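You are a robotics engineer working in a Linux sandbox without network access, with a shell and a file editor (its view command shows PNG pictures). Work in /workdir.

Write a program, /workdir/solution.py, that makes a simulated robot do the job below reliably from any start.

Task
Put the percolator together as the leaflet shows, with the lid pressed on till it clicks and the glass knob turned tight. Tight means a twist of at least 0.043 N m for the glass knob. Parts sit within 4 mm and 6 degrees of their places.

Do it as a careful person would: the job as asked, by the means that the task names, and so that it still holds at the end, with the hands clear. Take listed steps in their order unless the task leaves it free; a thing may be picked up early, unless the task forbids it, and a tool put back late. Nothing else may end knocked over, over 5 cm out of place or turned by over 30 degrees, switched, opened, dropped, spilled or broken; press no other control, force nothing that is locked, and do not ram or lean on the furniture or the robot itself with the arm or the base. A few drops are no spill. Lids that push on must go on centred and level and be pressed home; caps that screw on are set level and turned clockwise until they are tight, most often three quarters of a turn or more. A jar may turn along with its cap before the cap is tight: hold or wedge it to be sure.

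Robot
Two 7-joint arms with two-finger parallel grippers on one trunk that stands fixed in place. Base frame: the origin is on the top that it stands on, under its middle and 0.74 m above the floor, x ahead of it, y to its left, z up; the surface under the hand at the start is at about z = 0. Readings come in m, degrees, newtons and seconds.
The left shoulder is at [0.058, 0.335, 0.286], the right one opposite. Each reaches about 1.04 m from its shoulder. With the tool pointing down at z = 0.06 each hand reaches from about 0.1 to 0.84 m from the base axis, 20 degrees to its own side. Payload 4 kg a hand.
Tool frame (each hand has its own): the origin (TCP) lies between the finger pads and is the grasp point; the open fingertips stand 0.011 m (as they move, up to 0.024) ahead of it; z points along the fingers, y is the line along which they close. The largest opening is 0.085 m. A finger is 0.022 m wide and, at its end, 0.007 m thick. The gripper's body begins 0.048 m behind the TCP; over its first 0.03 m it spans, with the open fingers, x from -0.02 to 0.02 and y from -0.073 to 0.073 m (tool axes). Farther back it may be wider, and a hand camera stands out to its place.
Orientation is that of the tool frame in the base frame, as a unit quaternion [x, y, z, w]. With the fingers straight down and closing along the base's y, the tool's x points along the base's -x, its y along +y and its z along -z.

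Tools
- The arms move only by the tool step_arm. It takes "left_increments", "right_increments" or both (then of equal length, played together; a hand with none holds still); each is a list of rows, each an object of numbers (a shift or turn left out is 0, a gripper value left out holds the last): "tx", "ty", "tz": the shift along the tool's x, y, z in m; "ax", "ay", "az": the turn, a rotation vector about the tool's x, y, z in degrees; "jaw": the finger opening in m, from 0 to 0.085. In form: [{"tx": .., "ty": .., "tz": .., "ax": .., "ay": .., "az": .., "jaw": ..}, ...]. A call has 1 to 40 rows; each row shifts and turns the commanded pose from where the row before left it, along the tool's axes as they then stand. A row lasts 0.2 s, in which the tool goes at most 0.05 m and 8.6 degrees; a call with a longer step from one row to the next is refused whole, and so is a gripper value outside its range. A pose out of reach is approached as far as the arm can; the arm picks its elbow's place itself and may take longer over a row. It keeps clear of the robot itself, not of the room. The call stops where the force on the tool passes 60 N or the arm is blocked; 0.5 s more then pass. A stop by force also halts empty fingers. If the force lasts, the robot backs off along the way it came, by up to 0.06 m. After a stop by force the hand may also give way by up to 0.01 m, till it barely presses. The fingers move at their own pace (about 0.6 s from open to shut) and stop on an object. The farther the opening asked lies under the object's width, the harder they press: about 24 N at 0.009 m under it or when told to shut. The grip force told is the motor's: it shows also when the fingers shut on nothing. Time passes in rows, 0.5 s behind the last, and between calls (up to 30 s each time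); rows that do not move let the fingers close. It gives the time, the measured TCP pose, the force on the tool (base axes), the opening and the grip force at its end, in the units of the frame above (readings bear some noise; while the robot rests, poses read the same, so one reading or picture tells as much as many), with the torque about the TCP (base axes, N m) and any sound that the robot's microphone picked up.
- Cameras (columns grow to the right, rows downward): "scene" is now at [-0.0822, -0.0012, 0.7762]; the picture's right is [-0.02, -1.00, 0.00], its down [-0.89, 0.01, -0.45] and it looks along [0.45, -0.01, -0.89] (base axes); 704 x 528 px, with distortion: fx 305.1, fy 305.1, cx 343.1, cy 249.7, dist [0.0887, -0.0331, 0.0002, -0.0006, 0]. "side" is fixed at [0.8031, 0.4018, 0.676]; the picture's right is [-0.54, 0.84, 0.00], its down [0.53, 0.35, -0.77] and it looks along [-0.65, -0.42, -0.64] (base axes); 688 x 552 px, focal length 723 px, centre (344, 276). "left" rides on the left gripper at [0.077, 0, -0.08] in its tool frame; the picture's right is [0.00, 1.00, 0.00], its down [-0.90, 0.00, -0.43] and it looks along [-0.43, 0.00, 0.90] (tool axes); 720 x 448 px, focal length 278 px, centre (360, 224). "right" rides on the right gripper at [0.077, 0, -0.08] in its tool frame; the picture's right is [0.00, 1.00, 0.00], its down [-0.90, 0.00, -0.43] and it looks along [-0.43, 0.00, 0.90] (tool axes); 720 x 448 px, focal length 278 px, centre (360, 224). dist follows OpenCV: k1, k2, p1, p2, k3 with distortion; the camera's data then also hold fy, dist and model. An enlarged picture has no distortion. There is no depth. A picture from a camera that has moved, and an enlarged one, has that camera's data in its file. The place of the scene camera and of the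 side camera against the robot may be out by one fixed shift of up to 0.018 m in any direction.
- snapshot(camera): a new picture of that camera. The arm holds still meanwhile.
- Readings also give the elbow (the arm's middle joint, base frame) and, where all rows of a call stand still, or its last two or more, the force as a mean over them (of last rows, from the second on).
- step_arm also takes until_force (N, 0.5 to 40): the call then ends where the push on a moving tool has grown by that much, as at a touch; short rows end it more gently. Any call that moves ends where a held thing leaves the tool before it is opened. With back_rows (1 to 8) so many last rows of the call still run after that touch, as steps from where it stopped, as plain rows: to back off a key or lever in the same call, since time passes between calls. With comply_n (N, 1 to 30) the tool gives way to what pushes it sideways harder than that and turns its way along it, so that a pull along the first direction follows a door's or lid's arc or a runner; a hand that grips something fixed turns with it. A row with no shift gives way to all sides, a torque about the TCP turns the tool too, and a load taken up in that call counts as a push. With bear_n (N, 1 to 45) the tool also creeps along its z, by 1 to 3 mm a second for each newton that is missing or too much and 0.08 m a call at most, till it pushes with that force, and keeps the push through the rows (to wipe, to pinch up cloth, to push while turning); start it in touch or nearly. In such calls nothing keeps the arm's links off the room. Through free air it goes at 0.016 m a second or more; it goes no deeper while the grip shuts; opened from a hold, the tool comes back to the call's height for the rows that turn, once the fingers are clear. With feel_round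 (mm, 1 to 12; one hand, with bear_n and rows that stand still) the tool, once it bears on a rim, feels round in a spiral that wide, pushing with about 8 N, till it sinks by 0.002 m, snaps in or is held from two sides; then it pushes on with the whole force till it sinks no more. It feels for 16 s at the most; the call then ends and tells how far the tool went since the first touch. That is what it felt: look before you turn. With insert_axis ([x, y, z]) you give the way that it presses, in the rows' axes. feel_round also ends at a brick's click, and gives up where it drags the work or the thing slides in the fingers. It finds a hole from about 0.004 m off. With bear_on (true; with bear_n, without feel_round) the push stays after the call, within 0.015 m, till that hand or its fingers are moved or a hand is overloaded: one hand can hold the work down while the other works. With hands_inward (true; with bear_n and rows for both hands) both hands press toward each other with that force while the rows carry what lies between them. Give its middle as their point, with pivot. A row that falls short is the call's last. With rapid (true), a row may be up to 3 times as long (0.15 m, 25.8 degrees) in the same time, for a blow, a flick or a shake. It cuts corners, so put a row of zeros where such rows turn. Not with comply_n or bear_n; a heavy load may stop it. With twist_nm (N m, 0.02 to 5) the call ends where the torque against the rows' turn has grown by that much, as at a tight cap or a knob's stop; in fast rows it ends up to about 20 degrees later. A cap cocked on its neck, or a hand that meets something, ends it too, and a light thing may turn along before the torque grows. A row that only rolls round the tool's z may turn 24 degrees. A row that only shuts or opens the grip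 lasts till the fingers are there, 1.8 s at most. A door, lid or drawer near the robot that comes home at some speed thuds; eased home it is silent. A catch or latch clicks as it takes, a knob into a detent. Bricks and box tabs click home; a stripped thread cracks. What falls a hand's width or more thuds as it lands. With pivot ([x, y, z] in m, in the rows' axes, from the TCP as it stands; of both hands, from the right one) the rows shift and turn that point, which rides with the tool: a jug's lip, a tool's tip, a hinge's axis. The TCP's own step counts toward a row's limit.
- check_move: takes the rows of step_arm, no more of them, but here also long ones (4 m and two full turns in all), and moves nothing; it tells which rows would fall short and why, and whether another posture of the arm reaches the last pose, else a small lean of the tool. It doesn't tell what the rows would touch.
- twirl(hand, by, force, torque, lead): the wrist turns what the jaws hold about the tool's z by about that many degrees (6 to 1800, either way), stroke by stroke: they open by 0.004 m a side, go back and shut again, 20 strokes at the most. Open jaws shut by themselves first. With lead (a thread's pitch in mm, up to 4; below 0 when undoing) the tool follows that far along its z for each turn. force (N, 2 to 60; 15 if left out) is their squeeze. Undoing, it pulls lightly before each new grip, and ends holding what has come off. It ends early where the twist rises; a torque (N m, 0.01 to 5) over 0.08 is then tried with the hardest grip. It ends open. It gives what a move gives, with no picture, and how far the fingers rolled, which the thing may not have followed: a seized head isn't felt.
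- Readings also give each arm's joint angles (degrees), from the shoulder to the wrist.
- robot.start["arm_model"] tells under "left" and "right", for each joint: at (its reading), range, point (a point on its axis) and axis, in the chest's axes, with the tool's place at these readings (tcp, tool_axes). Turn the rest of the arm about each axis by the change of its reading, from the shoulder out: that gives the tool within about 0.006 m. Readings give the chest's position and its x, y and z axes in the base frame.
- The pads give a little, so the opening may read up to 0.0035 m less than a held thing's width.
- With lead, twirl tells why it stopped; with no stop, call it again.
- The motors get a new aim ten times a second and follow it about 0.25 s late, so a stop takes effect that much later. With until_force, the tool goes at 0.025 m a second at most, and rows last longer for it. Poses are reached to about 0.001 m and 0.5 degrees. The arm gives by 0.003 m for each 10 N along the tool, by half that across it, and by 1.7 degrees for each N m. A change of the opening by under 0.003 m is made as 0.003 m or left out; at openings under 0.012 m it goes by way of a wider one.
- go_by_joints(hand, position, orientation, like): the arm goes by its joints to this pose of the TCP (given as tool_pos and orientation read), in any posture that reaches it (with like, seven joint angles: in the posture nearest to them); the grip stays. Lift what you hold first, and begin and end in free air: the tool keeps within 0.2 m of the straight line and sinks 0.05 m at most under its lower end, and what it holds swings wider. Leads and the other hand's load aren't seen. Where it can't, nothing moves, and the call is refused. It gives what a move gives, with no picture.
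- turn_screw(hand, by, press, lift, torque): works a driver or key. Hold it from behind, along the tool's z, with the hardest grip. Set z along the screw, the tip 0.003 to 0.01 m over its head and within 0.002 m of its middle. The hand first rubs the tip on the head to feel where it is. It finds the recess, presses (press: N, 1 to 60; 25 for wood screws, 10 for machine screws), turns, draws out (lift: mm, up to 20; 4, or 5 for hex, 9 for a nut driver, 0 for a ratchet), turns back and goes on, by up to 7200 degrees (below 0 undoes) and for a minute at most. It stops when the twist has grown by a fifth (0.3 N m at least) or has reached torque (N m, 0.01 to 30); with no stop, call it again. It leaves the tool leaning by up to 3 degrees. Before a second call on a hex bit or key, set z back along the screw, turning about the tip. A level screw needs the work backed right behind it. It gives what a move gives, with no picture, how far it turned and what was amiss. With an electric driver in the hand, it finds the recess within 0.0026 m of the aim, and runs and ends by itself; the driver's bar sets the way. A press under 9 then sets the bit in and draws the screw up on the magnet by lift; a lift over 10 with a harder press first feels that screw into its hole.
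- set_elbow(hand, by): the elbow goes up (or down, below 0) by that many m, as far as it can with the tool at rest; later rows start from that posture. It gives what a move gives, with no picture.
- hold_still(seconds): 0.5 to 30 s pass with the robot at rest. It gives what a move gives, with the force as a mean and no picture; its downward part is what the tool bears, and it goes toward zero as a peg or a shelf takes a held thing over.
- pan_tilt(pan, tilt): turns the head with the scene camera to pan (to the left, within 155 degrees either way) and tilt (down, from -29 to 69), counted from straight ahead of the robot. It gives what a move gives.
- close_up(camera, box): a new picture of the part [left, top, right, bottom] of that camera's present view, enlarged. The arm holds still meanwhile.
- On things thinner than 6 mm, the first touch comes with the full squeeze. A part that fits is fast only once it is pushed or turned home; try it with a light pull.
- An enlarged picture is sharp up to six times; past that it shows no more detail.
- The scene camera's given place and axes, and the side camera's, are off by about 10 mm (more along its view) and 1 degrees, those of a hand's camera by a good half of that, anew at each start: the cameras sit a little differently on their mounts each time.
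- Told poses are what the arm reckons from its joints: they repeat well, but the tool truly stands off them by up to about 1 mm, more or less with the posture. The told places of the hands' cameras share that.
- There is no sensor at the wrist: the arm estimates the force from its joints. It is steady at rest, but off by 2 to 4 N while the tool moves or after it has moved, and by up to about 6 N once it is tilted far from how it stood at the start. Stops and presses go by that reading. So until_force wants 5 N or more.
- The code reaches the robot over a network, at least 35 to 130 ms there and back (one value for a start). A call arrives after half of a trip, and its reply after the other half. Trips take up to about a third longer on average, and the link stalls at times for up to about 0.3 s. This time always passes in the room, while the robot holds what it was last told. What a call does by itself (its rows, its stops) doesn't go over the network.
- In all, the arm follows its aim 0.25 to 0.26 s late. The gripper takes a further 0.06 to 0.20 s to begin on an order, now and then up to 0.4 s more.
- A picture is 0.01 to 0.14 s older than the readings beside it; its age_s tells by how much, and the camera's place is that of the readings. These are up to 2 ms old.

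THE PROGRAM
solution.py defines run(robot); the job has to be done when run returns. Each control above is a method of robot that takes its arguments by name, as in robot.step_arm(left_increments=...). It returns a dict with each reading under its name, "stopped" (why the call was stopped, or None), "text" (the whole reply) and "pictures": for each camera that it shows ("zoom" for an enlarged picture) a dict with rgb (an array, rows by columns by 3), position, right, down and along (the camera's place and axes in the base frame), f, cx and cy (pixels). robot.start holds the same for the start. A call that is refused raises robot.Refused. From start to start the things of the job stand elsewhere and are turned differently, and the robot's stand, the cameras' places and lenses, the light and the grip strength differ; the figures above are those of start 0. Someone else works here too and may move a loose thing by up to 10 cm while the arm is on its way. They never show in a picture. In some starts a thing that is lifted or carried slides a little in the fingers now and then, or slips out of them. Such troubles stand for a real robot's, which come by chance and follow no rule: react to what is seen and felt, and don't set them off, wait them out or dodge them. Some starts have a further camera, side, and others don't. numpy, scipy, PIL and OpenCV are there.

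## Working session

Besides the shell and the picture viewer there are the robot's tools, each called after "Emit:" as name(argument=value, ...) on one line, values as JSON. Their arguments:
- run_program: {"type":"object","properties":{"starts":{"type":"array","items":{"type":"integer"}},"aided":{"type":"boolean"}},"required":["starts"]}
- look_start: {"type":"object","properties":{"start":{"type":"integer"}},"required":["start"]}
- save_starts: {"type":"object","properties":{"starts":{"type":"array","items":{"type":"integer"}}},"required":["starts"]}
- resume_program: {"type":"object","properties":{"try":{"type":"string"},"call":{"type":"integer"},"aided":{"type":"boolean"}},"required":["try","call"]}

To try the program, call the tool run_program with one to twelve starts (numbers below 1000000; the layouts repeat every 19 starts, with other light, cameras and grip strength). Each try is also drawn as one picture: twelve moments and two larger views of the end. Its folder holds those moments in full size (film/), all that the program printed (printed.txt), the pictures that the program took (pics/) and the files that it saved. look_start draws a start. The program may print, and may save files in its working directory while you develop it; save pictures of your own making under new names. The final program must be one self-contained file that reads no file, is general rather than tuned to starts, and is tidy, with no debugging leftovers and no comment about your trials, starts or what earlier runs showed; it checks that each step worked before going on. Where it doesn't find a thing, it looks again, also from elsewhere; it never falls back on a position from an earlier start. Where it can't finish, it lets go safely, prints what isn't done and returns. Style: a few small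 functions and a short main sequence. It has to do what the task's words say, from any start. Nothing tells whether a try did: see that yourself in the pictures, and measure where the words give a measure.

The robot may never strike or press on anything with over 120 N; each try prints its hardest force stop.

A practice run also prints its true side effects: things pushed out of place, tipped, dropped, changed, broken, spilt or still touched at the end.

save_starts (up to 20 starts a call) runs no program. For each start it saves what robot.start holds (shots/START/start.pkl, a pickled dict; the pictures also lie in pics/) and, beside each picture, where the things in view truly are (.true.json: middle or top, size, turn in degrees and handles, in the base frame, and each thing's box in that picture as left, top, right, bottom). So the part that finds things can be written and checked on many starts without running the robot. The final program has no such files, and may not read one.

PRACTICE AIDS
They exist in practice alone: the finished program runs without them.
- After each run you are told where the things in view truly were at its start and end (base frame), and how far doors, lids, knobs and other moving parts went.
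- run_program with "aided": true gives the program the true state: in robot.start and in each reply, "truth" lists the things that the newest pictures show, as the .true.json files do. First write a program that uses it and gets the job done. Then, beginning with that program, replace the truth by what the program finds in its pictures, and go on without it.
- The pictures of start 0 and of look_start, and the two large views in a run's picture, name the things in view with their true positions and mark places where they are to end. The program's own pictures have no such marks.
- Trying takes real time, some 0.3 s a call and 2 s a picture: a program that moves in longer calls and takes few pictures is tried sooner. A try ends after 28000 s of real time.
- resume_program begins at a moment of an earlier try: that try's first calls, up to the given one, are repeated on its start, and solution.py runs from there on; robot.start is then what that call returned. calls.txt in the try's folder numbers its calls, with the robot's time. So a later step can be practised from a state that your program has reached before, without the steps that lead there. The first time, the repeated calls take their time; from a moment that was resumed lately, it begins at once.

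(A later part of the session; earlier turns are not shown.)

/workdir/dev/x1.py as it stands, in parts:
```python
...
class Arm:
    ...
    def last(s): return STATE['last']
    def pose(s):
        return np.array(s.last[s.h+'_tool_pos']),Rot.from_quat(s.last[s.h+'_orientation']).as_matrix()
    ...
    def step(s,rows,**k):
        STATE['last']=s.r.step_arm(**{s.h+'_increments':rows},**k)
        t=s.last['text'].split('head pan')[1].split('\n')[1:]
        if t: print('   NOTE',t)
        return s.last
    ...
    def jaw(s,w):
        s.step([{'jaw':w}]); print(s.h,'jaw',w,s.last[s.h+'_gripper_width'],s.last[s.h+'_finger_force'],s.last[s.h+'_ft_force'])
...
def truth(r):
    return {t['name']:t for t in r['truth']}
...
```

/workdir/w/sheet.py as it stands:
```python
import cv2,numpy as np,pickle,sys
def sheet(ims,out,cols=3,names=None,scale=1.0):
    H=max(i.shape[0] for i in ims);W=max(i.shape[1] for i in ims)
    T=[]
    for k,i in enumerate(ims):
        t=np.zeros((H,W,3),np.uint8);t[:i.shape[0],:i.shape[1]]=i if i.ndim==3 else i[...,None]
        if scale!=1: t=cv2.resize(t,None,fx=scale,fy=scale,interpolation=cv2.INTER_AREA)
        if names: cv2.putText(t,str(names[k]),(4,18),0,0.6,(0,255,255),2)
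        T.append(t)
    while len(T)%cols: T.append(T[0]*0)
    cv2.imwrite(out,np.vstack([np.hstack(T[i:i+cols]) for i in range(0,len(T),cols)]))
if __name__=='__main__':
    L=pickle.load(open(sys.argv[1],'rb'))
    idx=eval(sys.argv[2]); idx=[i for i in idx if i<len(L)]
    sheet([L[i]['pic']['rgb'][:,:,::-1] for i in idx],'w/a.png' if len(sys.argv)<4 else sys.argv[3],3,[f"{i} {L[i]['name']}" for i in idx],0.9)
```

```bash
cd /workdir && grep -v -E "^(left_|right_|chest|head|t:)|water bottle" runs/009_start4/printed.txt | grep -v -E "^(left|right) go" | cut -c1-250; grep -A22 "===== percolator lid" runs/009_start4/printed.txt | cut -c1-260 | head -20;  grep -A14 "===== spreader" runs/009_start4/printed.txt | cut -c1-260
```

```text
===== pump stem
left jaw 0 0.0088 21.9 [-0.3, -0.3, 1.5]
off [0.00019984 0.         0.13869992]
  aim err [ 0.53 -0.23  0.1 ]
   NOTE ["stopped in row 6 (left hand): the force on the tool changed by as much as was asked; the commanded pose now lies on the row's line, as far along as the tool got"]
foot at [ 0.30406121 -0.03991331  0.01340056] stopped in row 6 (left hand): the force on the tool changed by as much as was asked; the commanded pose now lies on the row's line, as far along as the tool got
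left jaw 0.0188 0.0187 0.1 [0.2, -0.2, 1.8]
      percolator pot [0.296, -0.025, 0.065] tilt 0 [0.0, 0.129] yaw 118.0
      pump stem [0.304, -0.039, 0.075] tilt 0 [0.004, 0.146] yaw -162.0
      basket spring [0.32, 0.29, 0.017] tilt 0 [0.008, 0.026] yaw -78.0
      coffee basket [0.301, 0.189, 0.033] tilt 0 [0.008, 0.058] yaw -76.0
      filter disc [0.413, 0.18, 0.016] tilt 0 [0.008, 0.024] yaw 7.0
      spreader plate [0.248, -0.227, 0.015] tilt 0 [0.008, 0.022] yaw -88.0
      percolator lid [0.388, -0.369, 0.022] tilt 0 [0.008, 0.036] yaw 59.0
      glass knob [0.242, -0.357, 0.024] tilt 0 [0.008, 0.039] yaw -88.0
===== basket spring
left jaw 0 0.0143 22.1 [1.6, 1.3, 3.7]
off [-0.00112873  0.          0.03199648]
  aim err [0.13 0.98 0.41]
foot at [ 0.30355683 -0.03910307  0.07460888] None
left jaw 0.023899999999999998 0.0245 0.1 [0.9, 0.7, 1.8]
      percolator pot [0.296, -0.025, 0.065] tilt 0 [0.0, 0.129] yaw 118.0
      pump stem [0.304, -0.039, 0.075] tilt 0 [0.004, 0.146] yaw -162.0
      basket spring [0.304, -0.038, 0.057] tilt 0 [0.048, 0.066] yaw -122.0
      coffee basket [0.301, 0.189, 0.033] tilt 0 [0.008, 0.058] yaw -76.0
      filter disc [0.413, 0.18, 0.016] tilt 0 [0.008, 0.024] yaw 7.0
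      spreader plate [0.248, -0.227, 0.015] tilt 0 [0.008, 0.022] yaw -88.0
      percolator lid [0.388, -0.369, 0.022] tilt 0 [0.008, 0.036] yaw 59.0
      glass knob [0.242, -0.357, 0.024] tilt 0 [0.008, 0.039] yaw -88.0
===== coffee basket
left jaw 0 0.0136 21.4 [0.5, -0.1, 1.2]
off [-9.16105007e-05  0.00000000e+00  4.82984304e-02]
  aim err [ 0.19 -0.07 -0.2 ]
   NOTE ["stopped in row 18 (left hand): the force on the tool changed by as much as was asked; the commanded pose now lies on the row's line, as far along as the tool got"]
foot at [ 0.30312224 -0.04015602  0.06610183] stopped in row 18 (left hand): the force on the tool changed by as much as was asked; the commanded pose now lies on the row's line, as far along as the tool got
left jaw 0.0236 0.0235 0.1 [0.0, 0.0, 2.6]
      percolator pot [0.296, -0.025, 0.065] tilt 0 [0.0, 0.129] yaw 118.0
      pump stem [0.303, -0.04, 0.075] tilt 0 [0.004, 0.146] yaw -162.0
      basket spring [0.303, -0.039, 0.057] tilt 0 [0.048, 0.066] yaw -123.0
      coffee basket [0.303, -0.04, 0.091] tilt 0 [0.066, 0.116] yaw -136.0
      filter disc [0.413, 0.18, 0.016] tilt 0 [0.008, 0.024] yaw 7.0
      spreader plate [0.248, -0.227, 0.015] tilt 0 [0.008, 0.022] yaw -88.0
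      percolator lid [0.388, -0.369, 0.022] tilt 0 [0.008, 0.036] yaw 59.0
      glass knob [0.242, -0.357, 0.024] tilt 0 [0.008, 0.039] yaw -88.0
===== filter disc
left jaw 0 0.0211 22.1 [-0.2, 0.3, 1.3]
off [-0.00121243  0.          0.02869684]
  aim err [-0.22  0.18 -0.29]
foot at [ 0.30408419 -0.039756    0.07790337] None
left jaw 0.031100000000000003 0.0313 0.1 [-0.3, -1.0, 1.8]
      percolator pot [0.296, -0.025, 0.065] tilt 0 [0.0, 0.129] yaw 118.0
      pump stem [0.303, -0.039, 0.075] tilt 0 [0.004, 0.146] yaw -162.0
      basket spring [0.304, -0.039, 0.057] tilt 0 [0.048, 0.066] yaw -123.0
      coffee basket [0.303, -0.04, 0.091] tilt 0 [0.066, 0.116] yaw -136.0
      filter disc [0.303, -0.041, 0.078] tilt 0 [0.07, 0.086] yaw -24.0
      spreader plate [0.248, -0.227, 0.015] tilt 0 [0.008, 0.022] yaw -88.0
      percolator lid [0.388, -0.369, 0.022] tilt 0 [0.008, 0.036] yaw 59.0
      glass knob [0.242, -0.357, 0.024] tilt 0 [0.008, 0.039] yaw -88.0
===== spreader plate
right jaw 0 0.0 17.5 [-0.2, -1.0, 1.0]
off [-0.00048139  0.          0.06250108]
  aim err [ 0.82 -0.99 -0.8 ]
foot at [ 0.30449373 -0.04052609  0.10920013] None
right jaw 0.01 0.0099 0.1 [-1.8, 0.6, 0.6]
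      percolator pot [0.296, -0.025, 0.065] tilt 0 [0.0, 0.129] yaw 118.0
      pump stem [0.303, -0.039, 0.075] tilt 0 [0.004, 0.146] yaw -162.0
      basket spring [0.304, -0.039, 0.057] tilt 0 [0.048, 0.066] yaw -123.0
      coffee basket [0.303, -0.04, 0.091] tilt 0 [0.066, 0.116] yaw -136.0
      filter disc [0.303, -0.041, 0.078] tilt 0 [0.07, 0.086] yaw -24.0
      spreader plate [0.248, -0.227, 0.015] tilt 0 [0.008, 0.022] yaw -88.0
      percolator lid [0.388, -0.369, 0.022] tilt 0 [0.008, 0.036] yaw 59.0
      glass knob [0.242, -0.357, 0.024] tilt 0 [0.008, 0.039] yaw -88.0
===== percolator lid
right jaw 0 0.0303 21.1 [-1.2, -0.5, 0.2]
off [0.0004     0.         0.04190092]
  aim err [-0.27 -0.46 -0.3 ]
   NOTE ["stopped in row 7 (right hand): the force on the tool changed by as much as was asked; the commanded pose now lies on the row's line, as far along as the tool got"]
foot at [ 0.3039     -0.0399      0.12239908] stopped in row 7 (right hand): the force on the tool changed by as much as was asked; the commanded pose now lies on the row's line, as far along as the tool got
   NOTE ['heard: snap']
right joints allow a turn about the tool's z of: [200.0, -220.0]
heard: snap
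right jaw 0.0403 0.0408 0.0 [-0.7, -0.1, -1.7]
      percolator pot [0.296, -0.025, 0.065] tilt 0 [0.0, 0.129] yaw 118.0
      pump stem [0.304, -0.04, 0.075] tilt 0 [0.004, 0.146] yaw -162.0
      basket spring [0.304, -0.039, 0.057] tilt 0 [0.048, 0.066] yaw -123.0
      coffee basket [0.304, -0.04, 0.091] tilt 0 [0.066, 0.116] yaw -136.0
      filter disc [0.304, -0.041, 0.078] tilt 0 [0.07, 0.086] yaw -24.0
      spreader plate [0.248, -0.227, 0.015] tilt 0 [0.008, 0.022] yaw -88.0
      percolator lid [0.304, -0.04, 0.135] tilt 0 [0.121, 0.149] yaw 59.0
      glass knob [0.242, -0.357, 0.024] tilt 0 [0.008, 0.039] yaw -88.0
===== glass knob
right jaw 0 0.0337 21.8 [-0.4, -0.4, 0.3]
off [0.00214904 0.         0.03547093]
  aim err [-0.27 -0.77 -0.1 ]
   NOTE ["stopped in row 5 (right hand): the force on the tool changed by as much as was asked; the commanded pose now lies on the row's line, as far along as the tool got"]
foot at [ 0.30433345 -0.04050804  0.14421966] stopped in row 5 (right hand): the force on the tool changed by as much as was asked; the commanded pose now lies on the row's line, as far along as the tool got
right jaw 0.0437 0.0432 0.0 [-1.5, 0.5, 0.3]
      percolator pot [0.296, -0.025, 0.065] tilt 0 [0.0, 0.129] yaw 118.0
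      pump stem [0.304, -0.04, 0.075] tilt 0 [0.004, 0.146] yaw -162.0
      basket spring [0.304, -0.039, 0.057] tilt 0 [0.048, 0.066] yaw -123.0
      coffee basket [0.303, -0.041, 0.091] tilt 0 [0.066, 0.116] yaw -136.0
      filter disc [0.303, -0.041, 0.078] tilt 0 [0.07, 0.086] yaw -25.0
      spreader plate [0.248, -0.227, 0.015] tilt 0 [0.008, 0.022] yaw -88.0
      percolator lid [0.304, -0.041, 0.135] tilt 0 [0.121, 0.149] yaw 59.0
      glass knob [0.304, -0.041, 0.16] tilt 0 [0.144, 0.175] yaw -88.0
fingers rolled: 374.0
strokes: 5
stopped: the twist at the wrist rose to the torque asked for
      percolator pot [0.305, -0.022, 0.065] tilt 0 [0.0, 0.129] yaw 86.0
      pump stem [0.304, -0.038, 0.075] tilt 0 [0.004, 0.146] yaw 166.0
      basket spring [0.304, -0.038, 0.057] tilt 0 [0.048, 0.066] yaw -155.0
      coffee basket [0.303, -0.038, 0.091] tilt 0 [0.066, 0.116] yaw -168.0
      filter disc [0.303, -0.039, 0.078] tilt 0 [0.07, 0.086] yaw -56.0
      spreader plate [0.248, -0.227, 0.015] tilt 0 [0.008, 0.022] yaw -88.0
      percolator lid [0.304, -0.039, 0.135] tilt 0 [0.121, 0.149] yaw 27.0
      glass knob [0.304, -0.039, 0.157] tilt 0 [0.142, 0.173] yaw -109.0
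fingers rolled: 36.0
strokes: 2
stopped: the twist at the wrist rose to the torque asked for
      percolator pot [0.315, -0.027, 0.065] tilt 0 [0.0, 0.129] yaw 46.0
      pump stem [0.304, -0.038, 0.075] tilt 0 [0.004, 0.146] yaw 127.0
      basket spring [0.304, -0.038, 0.057] tilt 0 [0.048, 0.066] yaw 165.0
      coffee basket [0.303, -0.038, 0.091] tilt 0 [0.066, 0.116] yaw 153.0
      filter disc [0.302, -0.038, 0.078] tilt 0 [0.07, 0.086] yaw -96.0
      spreader plate [0.248, -0.227, 0.015] tilt 0 [0.008, 0.022] yaw -88.0
      percolator lid [0.303, -0.039, 0.135] tilt 0 [0.121, 0.149] yaw -12.0
      glass knob [0.303, -0.039, 0.157] tilt 0 [0.142, 0.173] yaw -150.0
fingers rolled: 59.0
strokes: 2
stopped: the twist at the wrist rose to the torque asked for
      percolator pot [0.32, -0.044, 0.065] tilt 0 [0.0, 0.129] yaw -17.0
      pump stem [0.305, -0.039, 0.075] tilt 0 [0.004, 0.146] yaw 64.0
      basket spring [0.305, -0.039, 0.057] tilt 0 [0.048, 0.066] yaw 102.0
      coffee basket [0.304, -0.038, 0.091] tilt 0 [0.066, 0.116] yaw 89.0
      filter disc [0.304, -0.038, 0.078] tilt 0 [0.07, 0.086] yaw -159.0
      spreader plate [0.248, -0.227, 0.015] tilt 0 [0.008, 0.022] yaw -88.0
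      percolator lid [0.304, -0.039, 0.135] tilt 0 [0.121, 0.149] yaw -75.0
      glass knob [0.304, -0.039, 0.157] tilt 0 [0.142, 0.173] yaw 147.0
===== percolator lid
right go [0.388, -0.369, 0.25, 0.0, 0.0, 0.0] err [ 0.  -1.5 -1.2] [0.1 0.2 0. ] t 131.3 [-130.0, -20.6, -101.3, 109.1, -22.1, 68.1, 36.5] [-0.8, 1.7, 0.8] 0.0503 0.0
right go [0.388, -0.369, 0.091, 0.0, 0.0, 0.0] err [-0.1 -0.8 -0.9] [ 0.  -0.2  0. ] t 132.7 [-148.8, -35.7, -121.0, 124.2, -44.7, 45.3, 57.2] [-2.0, 1.6, 0.2] 0.0503 0.1
right go [0.388, -0.369, 0.051, 0.0, 0.0, 0.0] err [-0.4 -0.5 -1.2] [ 0.  -0.1  0. ] t 133.8 [-153.5, -40.2, -127.2, 126.5, -53.4, 39.9, 64.6] [-1.2, -0.4, 0.3] 0.0503 0.0
right jaw 0 0.0303 21.1 [-1.2, -0.5, 0.2]
off [0.0004     0.         0.04190092]
right go [0.388, -0.369, 0.219, 0.0, 0.0, 0.0] err [-1.1 -0.8 -0.7] [0.1 0.  0. ] t 137.2 [-133.3, -23.0, -104.4, 112.8, -25.1, 63.5, 39.5] [0.0, -0.2, -1.2] 0.0303 21.4
right go [0.3039, -0.04, 0.219, 0.0, 0.0, 0.0] err [ 1.3 -2.  -0.7] [0. 0. 0.] t 140.3 [-81.7, -34.3, -100.7, 104.8, -35.7, 71.8, -8.6] [-3.1, -0.3, -1.0] 0.0303 22.5
right go [0.3035, -0.04, 0.2039, 0.0, 0.0, 0.0] err [ 0.6 -0.5 -0.2] [0. 0. 0.] t 141.8 [-82.3, -35.5, -101.9, 106.3, -37.2, 69.9, -7.6] [-1.8, -0.3, -1.0] 0.0303 21.6
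right go [0.3028, -0.0396, 0.1941, 0.0, 0.0, 0.0] err [ 0.4 -0.9 -0.5] [0. 0. 0.] t 142.6 [-82.7, -36.3, -102.6, 107.4, -38.3, 68.6, -6.8] [-1.8, 1.1, 0.2] 0.0303 21.7
  aim err [-0.27 -0.46 -0.3 ]
   NOTE ["stopped in row 7 (right hand): the force on the tool changed by as much as was asked; the commanded pose now lies on the row's line, as far along as the tool got"]
right go [0.3028, -0.0396, 0.1601, 0.0, 0.0, 0.0] err [ 0.7 -0.3  4.2] [0. 0. 0.] t 144.8 [-84.9, -38.2, -105.9, 110.1, -41.2, 64.5, -4.5] [-1.5, -0.3, 0.1] 0.0303 22.0
foot at [ 0.3039     -0.0399      0.12239908] stopped in row 7 (right hand): the force on the tool changed by as much as was asked; the commanded pose now lies on the row's line, as far along as the tool got
   NOTE ['heard: snap']
t: 147.5
left_tool_pos: [0.3319, 0.4204, 0.3312]
left_orientation: [1.0, -0.003, 0.002, -0.003]
left_ft_force: [0.5, -0.1, 1.0]
left_mean force: [0.54, -0.17, 1.1]
===== spreader plate
left go [0.33, 0.42, 0.33, 0.0, 0.0, 0.0] err [1.7 1.1 0.9] [ 0.1 -0.1  0.3] t 107.2 [32.4, -6.0, 46.5, 106.1, 4.5, 78.1, 13.4] [0.5, 0.0, 1.0] 0.0605 0.1
right go [0.248, -0.227, 0.25, 0.0, 0.0, 0.0] err [-2.3  0.1  0.6] [ 0.   0.2 -0.2] t 108.9 [-17.3, -11.5, -37.0, 125.1, -7.6, 64.1, -15.6] [-2.5, -0.8, 1.3] 0.0394 0.1
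right go [0.248, -0.227, 0.076, 0.0, 0.0, 0.0] err [-0.5  0.8  0.5] [ 0.2  0.1 -0.2] t 112.6 [-101.2, -38.3, -100.5, 145.0, -59.9, 45.0, 48.7] [-2.4, -0.1, 1.6] 0.0394 0.0
right go [0.248, -0.227, 0.036, 0.0, 0.0, 0.0] err [ 0.6  1.6 34.5] [-0.1 -0.1 -0.2] t 113.9 [-99.3, -54.4, -86.4, 144.9, -64.9, 63.4, 59.4] [-0.2, -1.0, 1.0] 0.0394 0.0
right jaw 0 0.0 17.5 [-0.2, -1.0, 1.0]
off [-0.00048139  0.          0.06250108]
right go [0.2486, -0.2254, 0.204, 0.2291, -0.1148, -0.1144] err [-0.8 -1.4 -0.2] [-0.   0.2  0. ] t 116.4 [-82.4, -45.8, -59.7, 131.0, -39.0, 79.2, 41.0] [0.7, -1.4, -0.2] 0.0 18.5
right go [0.3039, -0.04, 0.204, 0.0, 0.0, 0.0] err [-0.3 -0.3  0.1] [-0.3 -0.2 -0.2] t 118.0 [-82.0, -59.6, -74.6, 105.9, -56.1, 94.8, 13.6] [-1.7, -1.3, 0.1] 0.0 18.0
right go [0.3044, -0.04, 0.2245, 0.0, 0.0, 0.0] err [-0.3 -0.7  0.6] [ 0.  -0.1 -0.2] t 118.8 [-81.7, -57.6, -73.2, 104.0, -54.3, 96.3, 12.7] [0.0, -0.2, -2.4] 0.0 17.1
right go [0.3047, -0.0394, 0.2139, 0.0, 0.0, 0.0] err [ 0.6 -1.5 -0.2] [-0.1 -0.1 -0.1] t 119.7 [-82.0, -58.4, -74.2, 105.0, -55.3, 95.2, 13.2] [-1.8, 1.0, 2.1] 0.0 17.3
  aim err [ 0.82 -0.99 -0.8 ]
right go [0.3047, -0.0394, 0.1719, 0.0, 0.0, 0.0] err [ 0.4 -1.  -0.2] [-0.1 -0.1 -0.1] t 122.1 [-82.6, -62.0, -77.4, 109.2, -59.4, 91.7, 15.5] [-1.9, 0.7, 0.5] 0.0 17.9
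foot at [ 0.30449373 -0.04052609  0.10920013] None
right jaw 0.01 0.0099 0.1 [-1.8, 0.6, 0.6]
```

```bash
cd /workdir && python3 w/sheet.py runs/009_start4/log.pkl "[2,3,4,5,8,9,10,11,14,15,16,17,20,21,22,32,33,34,35,38,39]" w/a.png
```

```text
(no output)
```

View /workdir/w/a.png

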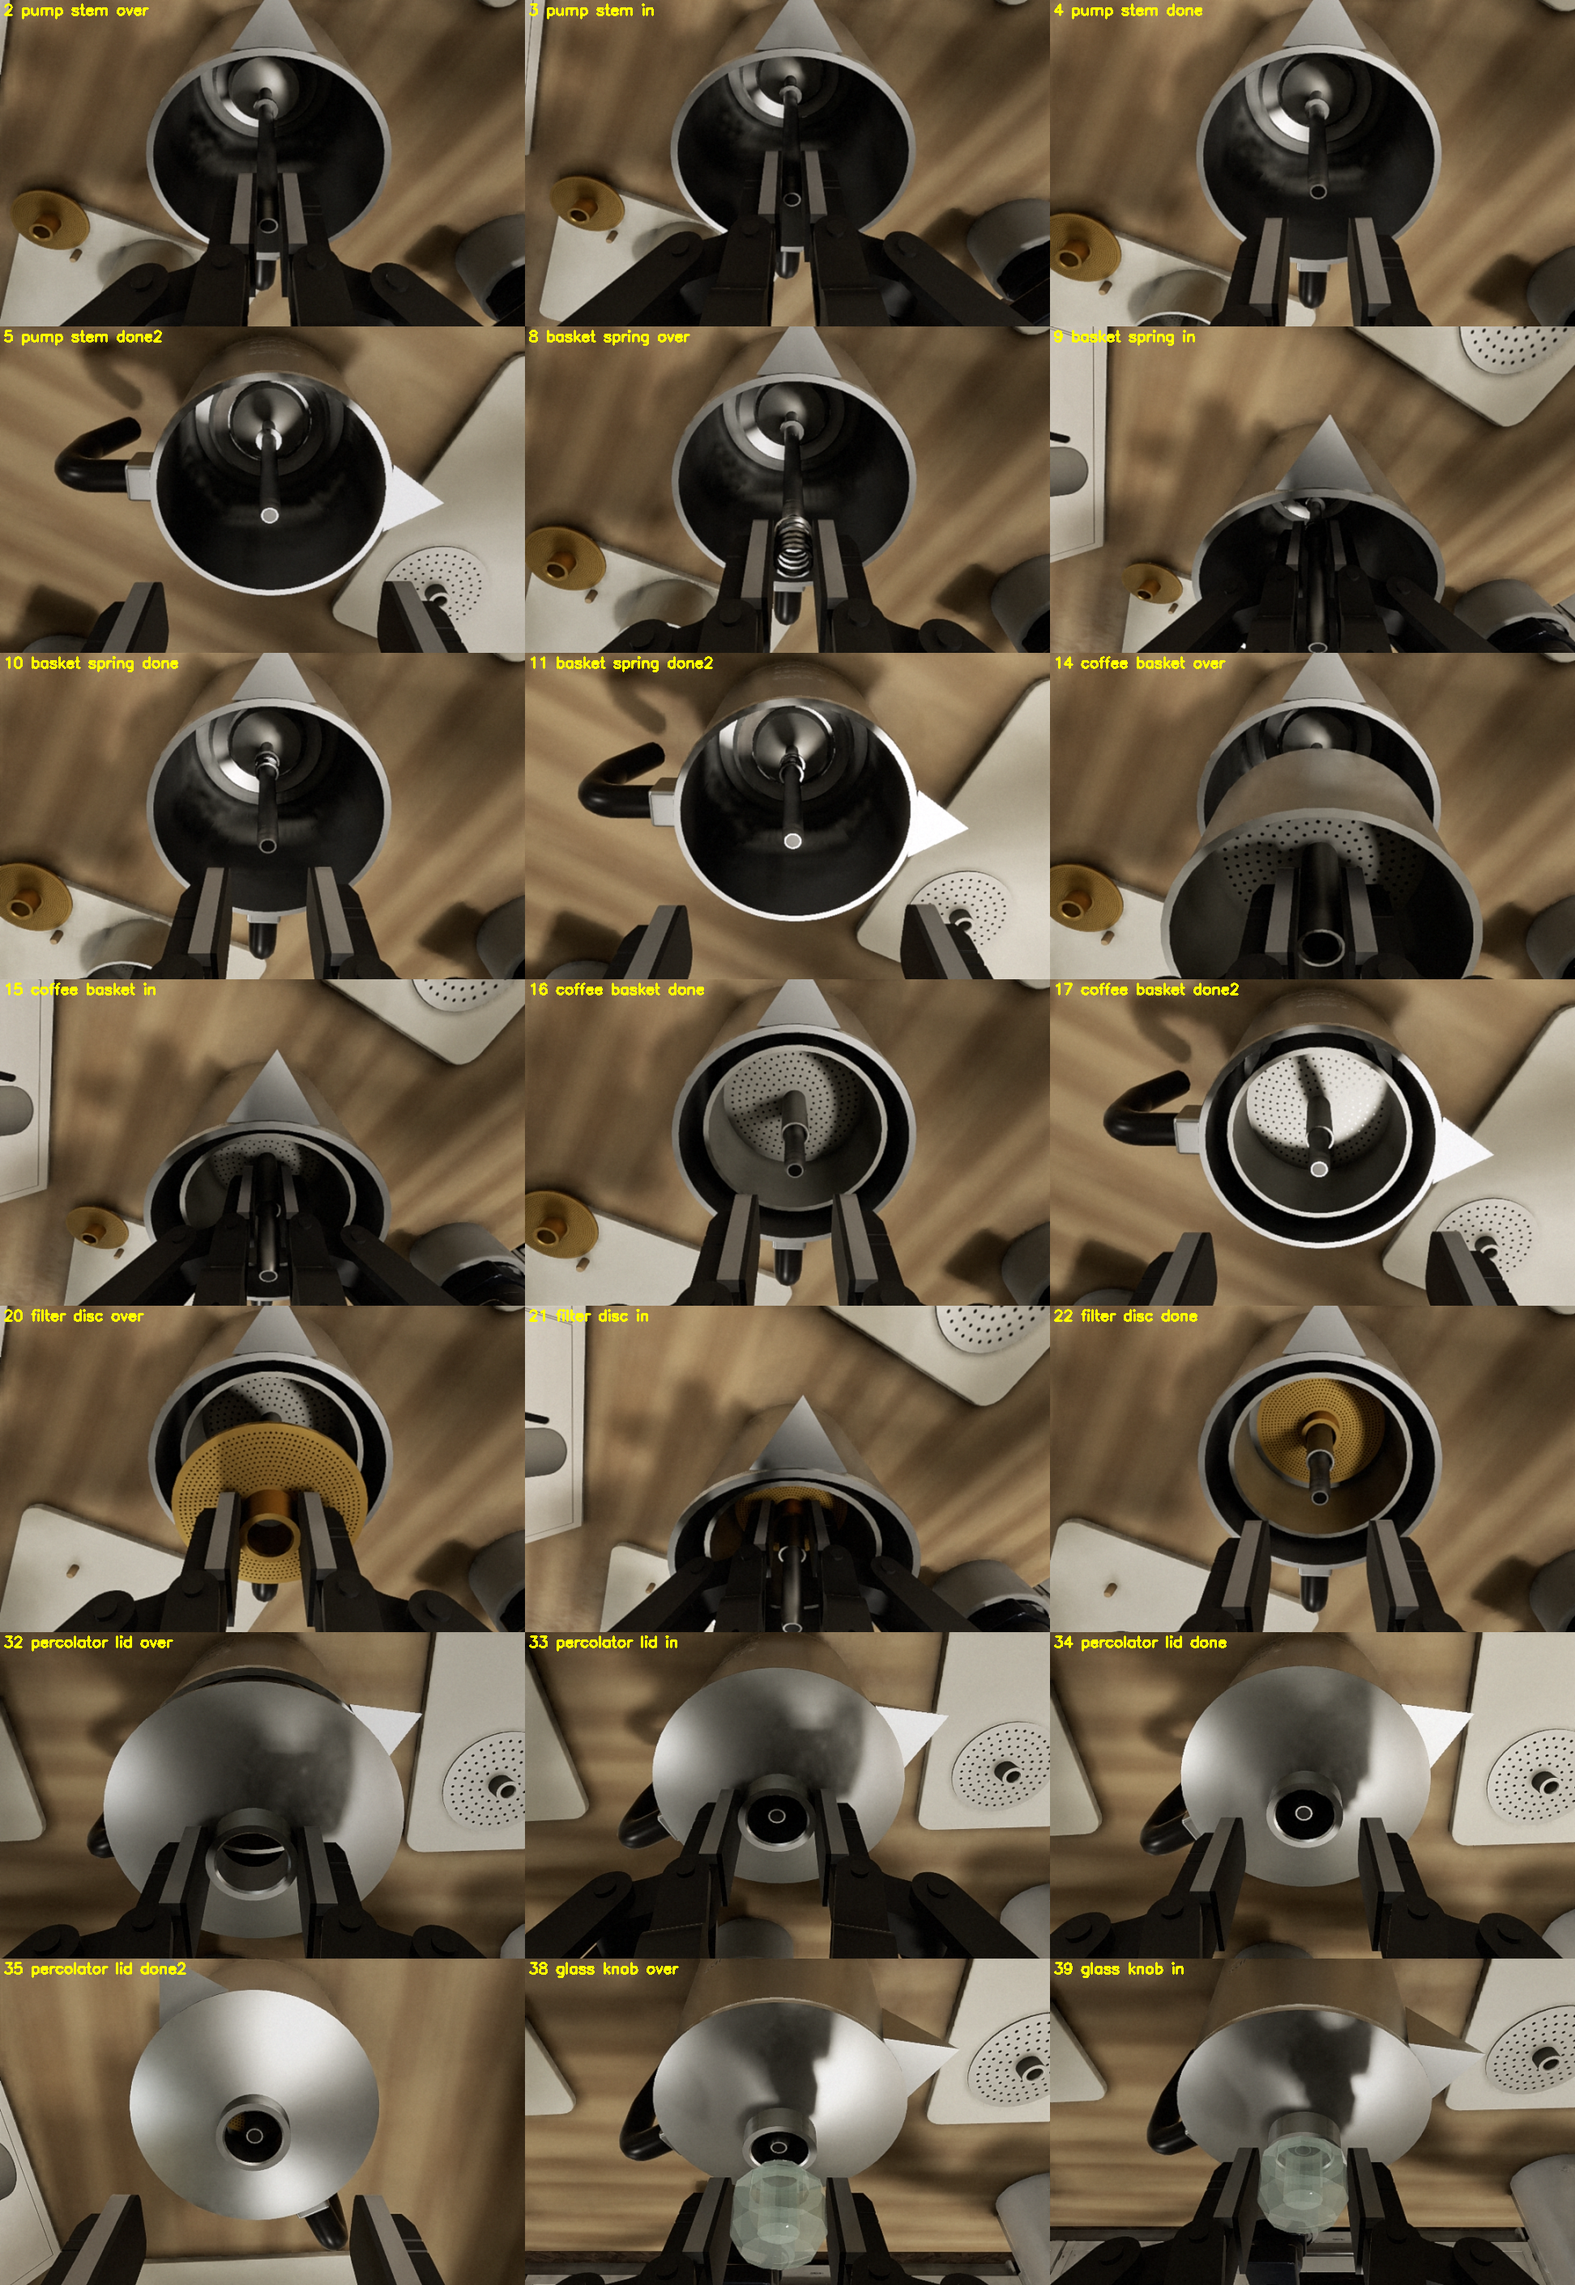

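```bash
cd /workdir && tail -16 runs/009_start4/calls.txt | cut -c1-200; cat dev/x1.py > solution.py; cat >> solution.py <<'E'
def run(robot):
    R=Arm(robot,'right')
    def show(tag):
        r=R.last; p,Q=R.pose()
        print(tag,r['t'],p,'yaw',round(np.degrees(np.arctan2(Q[1,0],Q[0,0])),1),r['right_ft_force'],r['right_moment'],r['right_gripper_width'],r['right_finger_force'],r['stopped'])
    def tr():
        T=truth(robot.snapshot(camera='right')); print('   ',[(k,T[k]['yaw'],T[k]['foot_top_z'],T[k]['centre']) for k in ('percolator pot','percolator lid','glass knob')])
    R.step([{'az':-20}]*7); show('back')
    R.jaw(0); show('shut')
    for k in range(6):
        R.step([{'az':10}]*5,bear_n=10,twist_nm=0.08); show('turn')
    tr()
    R.jaw(0.05); R.step([{'az':-20}]*7); R.jaw(0); show('shut'); R.step([{}]*5,bear_n=10);show('bear')
    for k in range(30):
        R.step([{'az':1.5}]*2,bear_n=10); show('turn')
        if k%3==2: tr()
        if abs(R.last['right_moment'][2])>0.15: break
    tr()
    R.step([{}]*3); show('rest')
    R.jaw(0.05); show('open'); tr()
E
```

```text
131 171.6 s close_up
132 172.6 s step_arm
133 173.6 s step_arm
134 173.6 s close_up
135 177.5 s step_arm
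136 177.6 s close_up
137 178.3 s step_arm
138 181.5 s step_arm
139 182.6 s step_arm
140 223.4 s twirl
141 223.5 s close_up
142 237.7 s twirl
143 237.7 s close_up
144 254.6 s twirl
145 254.6 s close_up
146 255.6 s step_arm
```

Emit:
resume_program(try="009_start4", call=139, aided=true)

```text
start 4: the program ran to its end; ended at 237 s after 57 calls; force stops 0; side effects: none; picture: runs/010_start4/film.png
truly, at the start (base frame, m): percolator pot middle [0.296, -0.025, 0.065], turned 118.0 degrees; pump stem middle [0.382, 0.313, 0.079], turned -104.0 degrees; basket spring middle [0.32, 0.29, 0.017], turned -78.0 degrees; coffee basket middle [0.301, 0.189, 0.033], turned -76.0 degrees; filter disc middle [0.413, 0.18, 0.016], turned 7.0 degrees; spreader plate middle [0.248, -0.227, 0.015], turned -88.0 degrees; percolator lid middle [0.388, -0.369, 0.022], turned 59.0 degrees; glass knob middle [0.242, -0.357, 0.024], turned -88.0 degrees; percolator leaflet middle [0.59, -0.053, 0.133], turned -85.0 degrees; percolator lid board middle [0.309, -0.284, 0.004], turned -88.0 degrees; percolator parts board middle [0.31, 0.273, 0.01], turned -86.0 degrees
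truly, at the end (base frame, m): percolator pot middle [0.297, -0.025, 0.065], turned 118.0 degrees; pump stem middle [0.305, -0.039, 0.075], turned -162.0 degrees; basket spring middle [0.305, -0.039, 0.057], turned -123.0 degrees; coffee basket middle [0.305, -0.04, 0.091], turned -136.0 degrees; filter disc middle [0.305, -0.041, 0.078], turned -24.0 degrees; spreader plate middle [0.248, -0.227, 0.015], turned -88.0 degrees; percolator lid middle [0.305, -0.04, 0.135], turned 59.0 degrees; glass knob middle [0.305, -0.04, 0.158], turned 3.0 degrees; percolator leaflet middle [0.59, -0.053, 0.133], turned -85.0 degrees; percolator lid board middle [0.309, -0.284, 0.004], turned -88.0 degrees; percolator parts board middle [0.31, 0.273, 0.01], turned -86.0 degrees; water bottle middle [0.15, 0.71, 0.167], turned 90.0 degrees
.1728] yaw 41.0 [-2.0, -0.6, 8.6] [-0.09, -0.1, -0.05] 0.0337 21.9 None
turn 225.0 [ 0.3057 -0.04    0.1728] yaw 38.0 [-2.6, -1.5, 9.2] [0.05, -0.15, 0.0] 0.0337 22.3 None
    [('percolator pot', 118.0, [0.0, 0.129], [0.297, -0.025, 0.065]), ('percolator lid', 59.0, [0.121, 0.149], [0.305, -0.04, 0.135]), ('glass knob', 30.0, [0.142, 0.173], [0.305, -0.04, 0.158])]
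turn 226.1 [ 0.3058 -0.0399  0.1727] yaw 34.9 [-1.1, -0.8, 9.1] [0.01, -0.08, -0.02] 0.0337 21.7 None
turn 227.1 [ 0.3057 -0.0399  0.1724] yaw 31.8 [-2.5, -1.6, 9.9] [0.03, -0.21, 0.06] 0.0337 21.6 None
turn 228.0 [ 0.3058 -0.0399  0.1724] yaw 29.0 [-3.2, -1.0, 9.1] [-0.02, -0.36, 0.01] 0.0337 21.9 None
    [('percolator pot', 118.0, [0.0, 0.129], [0.297, -0.025, 0.065]), ('percolator lid', 59.0, [0.121, 0.149], [0.305, -0.04, 0.135]), ('glass knob', 21.0, [0.142, 0.173], [0.305, -0.04, 0.158])]
turn 229.1 [ 0.3058 -0.0398  0.1724] yaw 25.9 [-4.0, -2.2, 11.5] [0.04, -0.3, -0.06] 0.0337 22.1 None
turn 230.0 [ 0.3058 -0.0398  0.1723] yaw 22.8 [-1.3, -2.0, 12.3] [-0.17, 0.06, -0.02] 0.0337 22.0 None
turn 231.0 [ 0.3059 -0.0399  0.1723] yaw 19.9 [-0.1, -1.6, 10.7] [-0.21, 0.13, 0.0] 0.0337 22.0 None
    [('percolator pot', 118.0, [0.0, 0.129], [0.297, -0.025, 0.065]), ('percolator lid', 59.0, [0.121, 0.149], [0.305, -0.04, 0.135]), ('glass knob', 12.0, [0.142, 0.173], [0.305, -0.04, 0.158])]
turn 232.0 [ 0.3058 -0.0399  0.1723] yaw 16.8 [-0.7, -1.9, 10.6] [-0.16, 0.08, 0.0] 0.0337 21.7 None
turn 233.0 [ 0.3059 -0.04    0.1722] yaw 13.7 [-1.6, -0.2, 10.6] [-0.21, 0.0, 0.07] 0.0337 21.9 None
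turn 233.9 [ 0.3059 -0.0399  0.1722] yaw 10.7 [-2.2, -1.8, 7.9] [-0.1, -0.1, 0.07] 0.0337 21.5 None
    [('percolator pot', 118.0, [0.0, 0.129], [0.297, -0.025, 0.065]), ('percolator lid', 59.0, [0.121, 0.149], [0.305, -0.04, 0.135]), ('glass knob', 3.0, [0.142, 0.173], [0.305, -0.04, 0.158])]
    [('percolator pot', 118.0, [0.0, 0.129], [0.297, -0.025, 0.065]), ('percolator lid', 59.0, [0.121, 0.149], [0.305, -0.04, 0.135]), ('glass knob', 3.0, [0.142, 0.173], [0.305, -0.04, 0.158])]
rest 235.2 [ 0.3059 -0.0399  0.1722] yaw 10.7 [-2.1, -1.7, 7.9] [-0.09, -0.11, 0.06] 0.0337 21.8 None
right jaw 0.05 0.05 0.0 [-1.3, -0.8, 0.7]
open 237.3 [ 0.3061 -0.0398  0.1712] yaw 10.7 [-1.3, -0.8, 0.7] [0.15, -0.18, 0.09] 0.05 0.0 None
    [('percolator pot', 118.0, [0.0, 0.129], [0.297, -0.025, 0.065]), ('percolator lid', 59.0, [0.121, 0.149], [0.305, -0.04, 0.135]), ('glass knob', 3.0, [0.142, 0.173], [0.305, -0.04, 0.158])]
```

```bash
cd /workdir && cut -c1-250 runs/010_start4/printed.txt | head -48
```

```text
back 185.3 [ 0.3035 -0.04    0.1796] yaw 140.0 [-2.8, -0.9, 0.1] [0.18, -0.44, 0.06] 0.0503 0.1 None
right jaw 0 0.0326 21.1 [-3.1, -1.4, -0.3]
shut 186.9 [ 0.3031 -0.0399  0.1789] yaw 140.0 [-3.1, -1.4, -0.3] [0.13, -0.53, 0.05] 0.0326 21.1 None
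   NOTE ['stopped in row 3 (right hand): the torque grew by the amount asked; the commanded pose is now the measured one']
turn 188.1 [ 0.3033 -0.0398  0.1788] yaw 128.7 [-2.2, -0.3, 1.6] [0.01, -0.26, 0.07] 0.0326 22.2 stopped in row 3 (right hand): the torque grew by the amount asked; the commanded pose is now the measured one
turn 189.9 [ 0.3041 -0.0398  0.1781] yaw 78.6 [-1.8, -2.9, 11.7] [-0.08, -0.05, -0.05] 0.0326 21.6 None
   NOTE ['stopped in row 2 (right hand): the torque grew by the amount asked; the commanded pose is now the measured one']
turn 190.9 [ 0.3041 -0.0398  0.1781] yaw 70.9 [-0.3, -0.9, -0.5] [0.2, -0.07, 0.01] 0.0326 21.5 stopped in row 2 (right hand): the torque grew by the amount asked; the commanded pose is now the measured one
   NOTE ['stopped in row 3 (right hand): the torque grew by the amount asked; the commanded pose is now the measured one']
turn 192.0 [ 0.3043 -0.0399  0.178 ] yaw 60.4 [-0.9, 0.0, 1.2] [-0.04, 0.08, 0.03] 0.0326 21.5 stopped in row 3 (right hand): the torque grew by the amount asked; the commanded pose is now the measured one
   NOTE ['stopped in row 5 (right hand): the torque grew by the amount asked; the commanded pose is now the measured one']
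turn 194.7 [ 0.3047 -0.0405  0.1779] yaw 10.8 [-3.0, -1.4, 0.2] [0.12, -0.37, 0.13] 0.0326 22.0 stopped in row 5 (right hand): the torque grew by the amount asked; the commanded pose is now the measured one
turn 196.7 [ 0.3048 -0.0408  0.1774] yaw -39.3 [-3.7, -3.2, 7.3] [-0.02, -0.16, 0.04] 0.0326 21.8 None
    [('percolator pot', 118.0, [0.0, 0.129], [0.296, -0.025, 0.065]), ('percolator lid', 59.0, [0.121, 0.149], [0.304, -0.04, 0.135]), ('glass knob', 94.0, [0.143, 0.174], [0.304, -0.04, 0.158])]
right jaw 0.05 0.0496 0.0 [-1.2, -0.3, -0.1]
right jaw 0 0.0337 22.0 [-0.2, 1.7, -0.1]
shut 202.9 [ 0.3046 -0.0405  0.174 ] yaw 100.9 [-0.2, 1.7, -0.1] [-0.22, -0.15, -0.01] 0.0337 22.0 None
bear 204.5 [ 0.305  -0.0403  0.1733] yaw 100.9 [-3.1, -0.8, 10.4] [-0.27, -0.03, -0.02] 0.0337 21.1 None
turn 205.4 [ 0.305  -0.0403  0.1733] yaw 97.9 [-2.4, -1.3, 9.0] [-0.27, -0.01, 0.03] 0.0337 22.1 None
turn 206.4 [ 0.3051 -0.0403  0.1732] yaw 94.8 [-2.3, -3.8, 11.9] [-0.02, 0.0, 0.06] 0.0337 21.6 None
turn 207.4 [ 0.3051 -0.0403  0.1732] yaw 91.9 [-1.9, -1.9, 9.1] [-0.07, 0.03, 0.02] 0.0337 22.0 None
    [('percolator pot', 118.0, [0.0, 0.129], [0.297, -0.025, 0.065]), ('percolator lid', 59.0, [0.121, 0.149], [0.305, -0.041, 0.135]), ('glass knob', 84.0, [0.143, 0.174], [0.305, -0.041, 0.158])]
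turn 208.4 [ 0.3052 -0.0402  0.1732] yaw 88.5 [-2.5, -2.9, 8.9] [0.04, 0.02, -0.09] 0.0337 21.3 None
turn 209.4 [ 0.3053 -0.0402  0.1731] yaw 86.0 [-2.7, -3.2, 11.6] [-0.06, 0.06, -0.03] 0.0337 21.7 None
turn 210.3 [ 0.3053 -0.0402  0.1731] yaw 82.9 [-1.6, -1.8, 9.3] [-0.12, 0.16, -0.05] 0.0337 21.6 None
    [('percolator pot', 118.0, [0.0, 0.129], [0.297, -0.025, 0.065]), ('percolator lid', 59.0, [0.121, 0.149], [0.305, -0.04, 0.135]), ('glass knob', 75.0, [0.143, 0.174], [0.305, -0.04, 0.158])]
turn 211.4 [ 0.3054 -0.0401  0.1731] yaw 79.7 [-3.1, -1.7, 9.7] [-0.09, -0.05, 0.01] 0.0337 21.5 None
turn 212.3 [ 0.3054 -0.04    0.1731] yaw 76.9 [-2.0, -1.8, 11.0] [-0.18, 0.15, 0.03] 0.0337 21.7 None
turn 213.3 [ 0.3055 -0.04    0.173 ] yaw 73.7 [-2.9, -1.7, 7.1] [-0.1, -0.06, 0.04] 0.0337 22.4 None
    [('percolator pot', 118.0, [0.0, 0.129], [0.297, -0.025, 0.065]), ('percolator lid', 59.0, [0.121, 0.149], [0.305, -0.04, 0.135]), ('glass knob', 66.0, [0.143, 0.174], [0.305, -0.04, 0.158])]
turn 214.3 [ 0.3055 -0.04    0.173 ] yaw 71.0 [-3.1, -0.3, 8.7] [-0.01, -0.12, -0.04] 0.0337 22.0 None
turn 215.2 [ 0.3054 -0.04    0.1732] yaw 68.1 [-2.9, -0.7, 7.8] [-0.16, -0.32, 0.02] 0.0337 21.9 None
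turn 216.2 [ 0.3054 -0.0401  0.1731] yaw 65.1 [-2.7, -0.7, 11.4] [-0.01, 0.09, 0.1] 0.0337 21.5 None
    [('percolator pot', 118.0, [0.0, 0.129], [0.297, -0.025, 0.065]), ('percolator lid', 59.0, [0.121, 0.149], [0.305, -0.04, 0.135]), ('glass knob', 58.0, [0.143, 0.174], [0.305, -0.04, 0.158])]
turn 217.2 [ 0.3055 -0.0401  0.1731] yaw 61.9 [-3.0, -0.1, 10.6] [-0.04, -0.03, 0.14] 0.0337 21.8 None
turn 218.2 [ 0.3056 -0.04    0.173 ] yaw 59.2 [-2.1, -2.3, 10.3] [0.08, 0.05, 0.04] 0.0337 21.7 None
turn 219.1 [ 0.3057 -0.04    0.173 ] yaw 56.0 [-2.2, -1.3, 9.4] [-0.23, -0.1, 0.08] 0.0337 22.2 None
    [('percolator pot', 118.0, [0.0, 0.129], [0.297, -0.025, 0.065]), ('percolator lid', 59.0, [0.121, 0.149], [0.305, -0.04, 0.135]), ('glass knob', 48.0, [0.142, 0.174], [0.305, -0.04, 0.158])]
turn 220.2 [ 0.3056 -0.04    0.1729] yaw 53.1 [-1.0, -0.1, 10.3] [-0.15, 0.04, 0.09] 0.0337 21.4 None
turn 221.1 [ 0.3056 -0.0399  0.1729] yaw 50.1 [-1.4, -0.3, 9.8] [0.05, 0.03, 0.05] 0.0337 21.8 None
turn 222.1 [ 0.3056 -0.04    0.1729] yaw 46.8 [-0.5, -1.5, 10.0] [0.03, 0.06, 0.04] 0.0337 21.9 None
    [('percolator pot', 118.0, [0.0, 0.129], [0.297, -0.025, 0.065]), ('percolator lid', 59.0, [0.121, 0.149], [0.305, -0.04, 0.135]), ('glass knob', 39.0, [0.142, 0.173], [0.305, -0.04, 0.158])]
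turn 223.1 [ 0.3058 -0.0399  0.1728] yaw 43.9 [-1.7, -2.9, 9.7] [0.19, -0.05, 0.0] 0.0337 21.8 None
turn 224.0 [ 0.3057 -0.04    0.1728] yaw 41.0 [-2.0, -0.6, 8.6] [-0.09, -0.1, -0.05] 0.0337 21.9 None
turn 225.0 [ 0.3057 -0.04    0.1728] yaw 38.0 [-2.6, -1.5, 9.2] [0.05, -0.15, 0.0] 0.0337 22.3 None
    [('percolator pot', 118.0, [0.0, 0.129], [0.297, -0.025, 0.065]), ('percolator lid', 59.0, [0.121, 0.149], [0.305, -0.04, 0.135]), ('glass knob', 30.0, [0.142, 0.173], [0.305, -0.04, 0.158])]
turn 226.1 [ 0.3058 -0.0399  0.1727] yaw 34.9 [-1.1, -0.8, 9.1] [0.01, -0.08, -0.02] 0.0337 21.7 None
turn 227.1 [ 0.3057 -0.0399  0.1724] yaw 31.8 [-2.5, -1.6, 9.9] [0.03, -0.21, 0.06] 0.0337 21.6 None
```

```bash
cd /workdir && tail -3 runs/010_start4/calls.txt | cut -c1-200; cat dev/x1.py > solution.py; cat >> solution.py <<'E'
def run(robot):
    R=Arm(robot,'right')
    def show(tag):
        r=R.last; p,Q=R.pose()
        print(tag,r['t'],p[2],'yaw',round(np.degrees(np.arctan2(Q[1,0],Q[0,0])),1),r['right_ft_force'],r['right_moment'][2],r['right_gripper_width'],r['right_finger_force'],r['stopped'])
    def tr():
        T=truth(robot.snapshot(camera='right')); print('   ',[(k,T[k]['yaw']) for k in ('percolator pot','percolator lid','glass knob')],T['glass knob'])
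    R.step([{'az':-20}]*6); show('back')
    R.jaw(0); show('shut')
    R.step([{'az':10}]*4,bear_n=10); show('turn')
    tr()
    for k in range(16):
        R.step([{'az':2.5}]*2,bear_n=10); show('turn')
        m=[R.step([{}])['right_moment'][2] for _ in range(5)]; print(m,np.mean(m).round(3))
        tr()
    R.jaw(0.05); show('open'); tr()
E
```

```text
194 235.2 s step_arm
195 237.3 s step_arm
196 237.4 s snapshot
```

Emit:
resume_program(try="010_start4", call=196, aided=true)

```text
start 4: the program ran to its end; ended at 321 s after 118 calls; force stops 0; side effects: none; picture: runs/011_start4/film.png
truly, at the start (base frame, m): percolator pot middle [0.296, -0.025, 0.065], turned 118.0 degrees; pump stem middle [0.382, 0.313, 0.079], turned -104.0 degrees; basket spring middle [0.32, 0.29, 0.017], turned -78.0 degrees; coffee basket middle [0.301, 0.189, 0.033], turned -76.0 degrees; filter disc middle [0.413, 0.18, 0.016], turned 7.0 degrees; spreader plate middle [0.248, -0.227, 0.015], turned -88.0 degrees; percolator lid middle [0.388, -0.369, 0.022], turned 59.0 degrees; glass knob middle [0.242, -0.357, 0.024], turned -88.0 degrees; percolator leaflet middle [0.59, -0.053, 0.133], turned -85.0 degrees; percolator lid board middle [0.309, -0.284, 0.004], turned -88.0 degrees; percolator parts board middle [0.31, 0.273, 0.01], turned -86.0 degrees
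truly, at the end (base frame, m): percolator pot middle [0.304, -0.023, 0.065], turned 95.0 degrees; pump stem middle [0.305, -0.04, 0.075], turned 175.0 degrees; coffee basket middle [0.305, -0.041, 0.091], turned -160.0 degrees; spreader plate middle [0.248, -0.227, 0.015], turned -88.0 degrees; percolator lid middle [0.305, -0.04, 0.135], turned 30.0 degrees; glass knob middle [0.305, -0.04, 0.157], turned -117.0 degrees; percolator leaflet middle [0.59, -0.053, 0.133], turned -85.0 degrees; percolator lid board middle [0.309, -0.284, 0.004], turned -88.0 degrees; lid middle [0.15, 0.71, 0.27], turned 90.0 degrees; percolator parts board middle [0.31, 0.273, 0.01], turned -86.0 degrees; water bottle middle [0.15, 0.71, 0.167], turned 90.0 degrees
ator pot', 117.0), ('percolator lid', 59.0), ('glass knob', -87.0)] {'name': 'glass knob', 'centre': [0.306, -0.04, 0.157], 'size': [0.034, 0.034, 0.031], 'yaw': -87.0, 'tilt': 0, 'foot_top_z': [0.141, 0.172]}
turn 291.3 0.1661 yaw 36.3 [-1.0, -0.6, 11.8] 0.15 0.0333 22.2 None
[0.13, 0.12, 0.1, 0.09, 0.08] 0.104
    [('percolator pot', 114.0), ('percolator lid', 54.0), ('glass knob', -93.0)] {'name': 'glass knob', 'centre': [0.306, -0.04, 0.157], 'size': [0.034, 0.034, 0.031], 'yaw': -93.0, 'tilt': 0, 'foot_top_z': [0.141, 0.172]}
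turn 296.1 0.1659 yaw 31.2 [-1.0, 1.2, 9.4] 0.11 0.0333 21.3 None
[0.07, 0.06, 0.05, 0.04, 0.04] 0.052
    [('percolator pot', 110.0), ('percolator lid', 49.0), ('glass knob', -98.0)] {'name': 'glass knob', 'centre': [0.306, -0.04, 0.157], 'size': [0.034, 0.034, 0.031], 'yaw': -98.0, 'tilt': 0, 'foot_top_z': [0.141, 0.172]}
turn 300.9 0.1659 yaw 26.4 [-0.4, 1.8, 9.1] 0.17 0.0333 21.3 None
[0.13, 0.17, 0.1, 0.1, 0.09] 0.118
    [('percolator pot', 106.0), ('percolator lid', 44.0), ('glass knob', -102.0)] {'name': 'glass knob', 'centre': [0.306, -0.04, 0.157], 'size': [0.034, 0.034, 0.031], 'yaw': -102.0, 'tilt': 0, 'foot_top_z': [0.141, 0.172]}
turn 305.7 0.1659 yaw 21.3 [-2.8, 1.2, 11.1] 0.32 0.0333 21.5 None
[0.22, 0.22, 0.2, 0.19, 0.19] 0.204
    [('percolator pot', 102.0), ('percolator lid', 40.0), ('glass knob', -107.0)] {'name': 'glass knob', 'centre': [0.306, -0.04, 0.157], 'size': [0.034, 0.034, 0.031], 'yaw': -107.0, 'tilt': 0, 'foot_top_z': [0.141, 0.172]}
turn 310.5 0.1659 yaw 16.3 [-0.6, 2.2, 11.8] 0.25 0.0333 22.2 None
[0.2, 0.18, 0.19, 0.17, 0.17] 0.182
    [('percolator pot', 99.0), ('percolator lid', 35.0), ('glass knob', -112.0)] {'name': 'glass knob', 'centre': [0.306, -0.04, 0.157], 'size': [0.034, 0.034, 0.031], 'yaw': -112.0, 'tilt': 0, 'foot_top_z': [0.141, 0.172]}
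turn 315.3 0.1659 yaw 11.3 [-0.8, 1.0, 9.0] 0.14 0.0333 21.8 None
[0.11, 0.11, 0.1, 0.1, 0.09] 0.102
    [('percolator pot', 95.0), ('percolator lid', 30.0), ('glass knob', -117.0)] {'name': 'glass knob', 'centre': [0.306, -0.04, 0.157], 'size': [0.034, 0.034, 0.031], 'yaw': -117.0, 'tilt': 0, 'foot_top_z': [0.141, 0.172]}
right jaw 0.05 0.0496 0.0 [-1.7, 0.6, 0.6]
open 320.7 0.1659 yaw 11.3 [-1.7, 0.6, 0.6] 0.0 0.0496 0.0 None
    [('percolator pot', 95.0), ('percolator lid', 30.0), ('glass knob', -117.0)] {'name': 'glass knob', 'centre': [0.305, -0.04, 0.157], 'size': [0.034, 0.034, 0.031], 'yaw': -117.0, 'tilt': 0, 'foot_top_z': [0.141, 0.172]}
```

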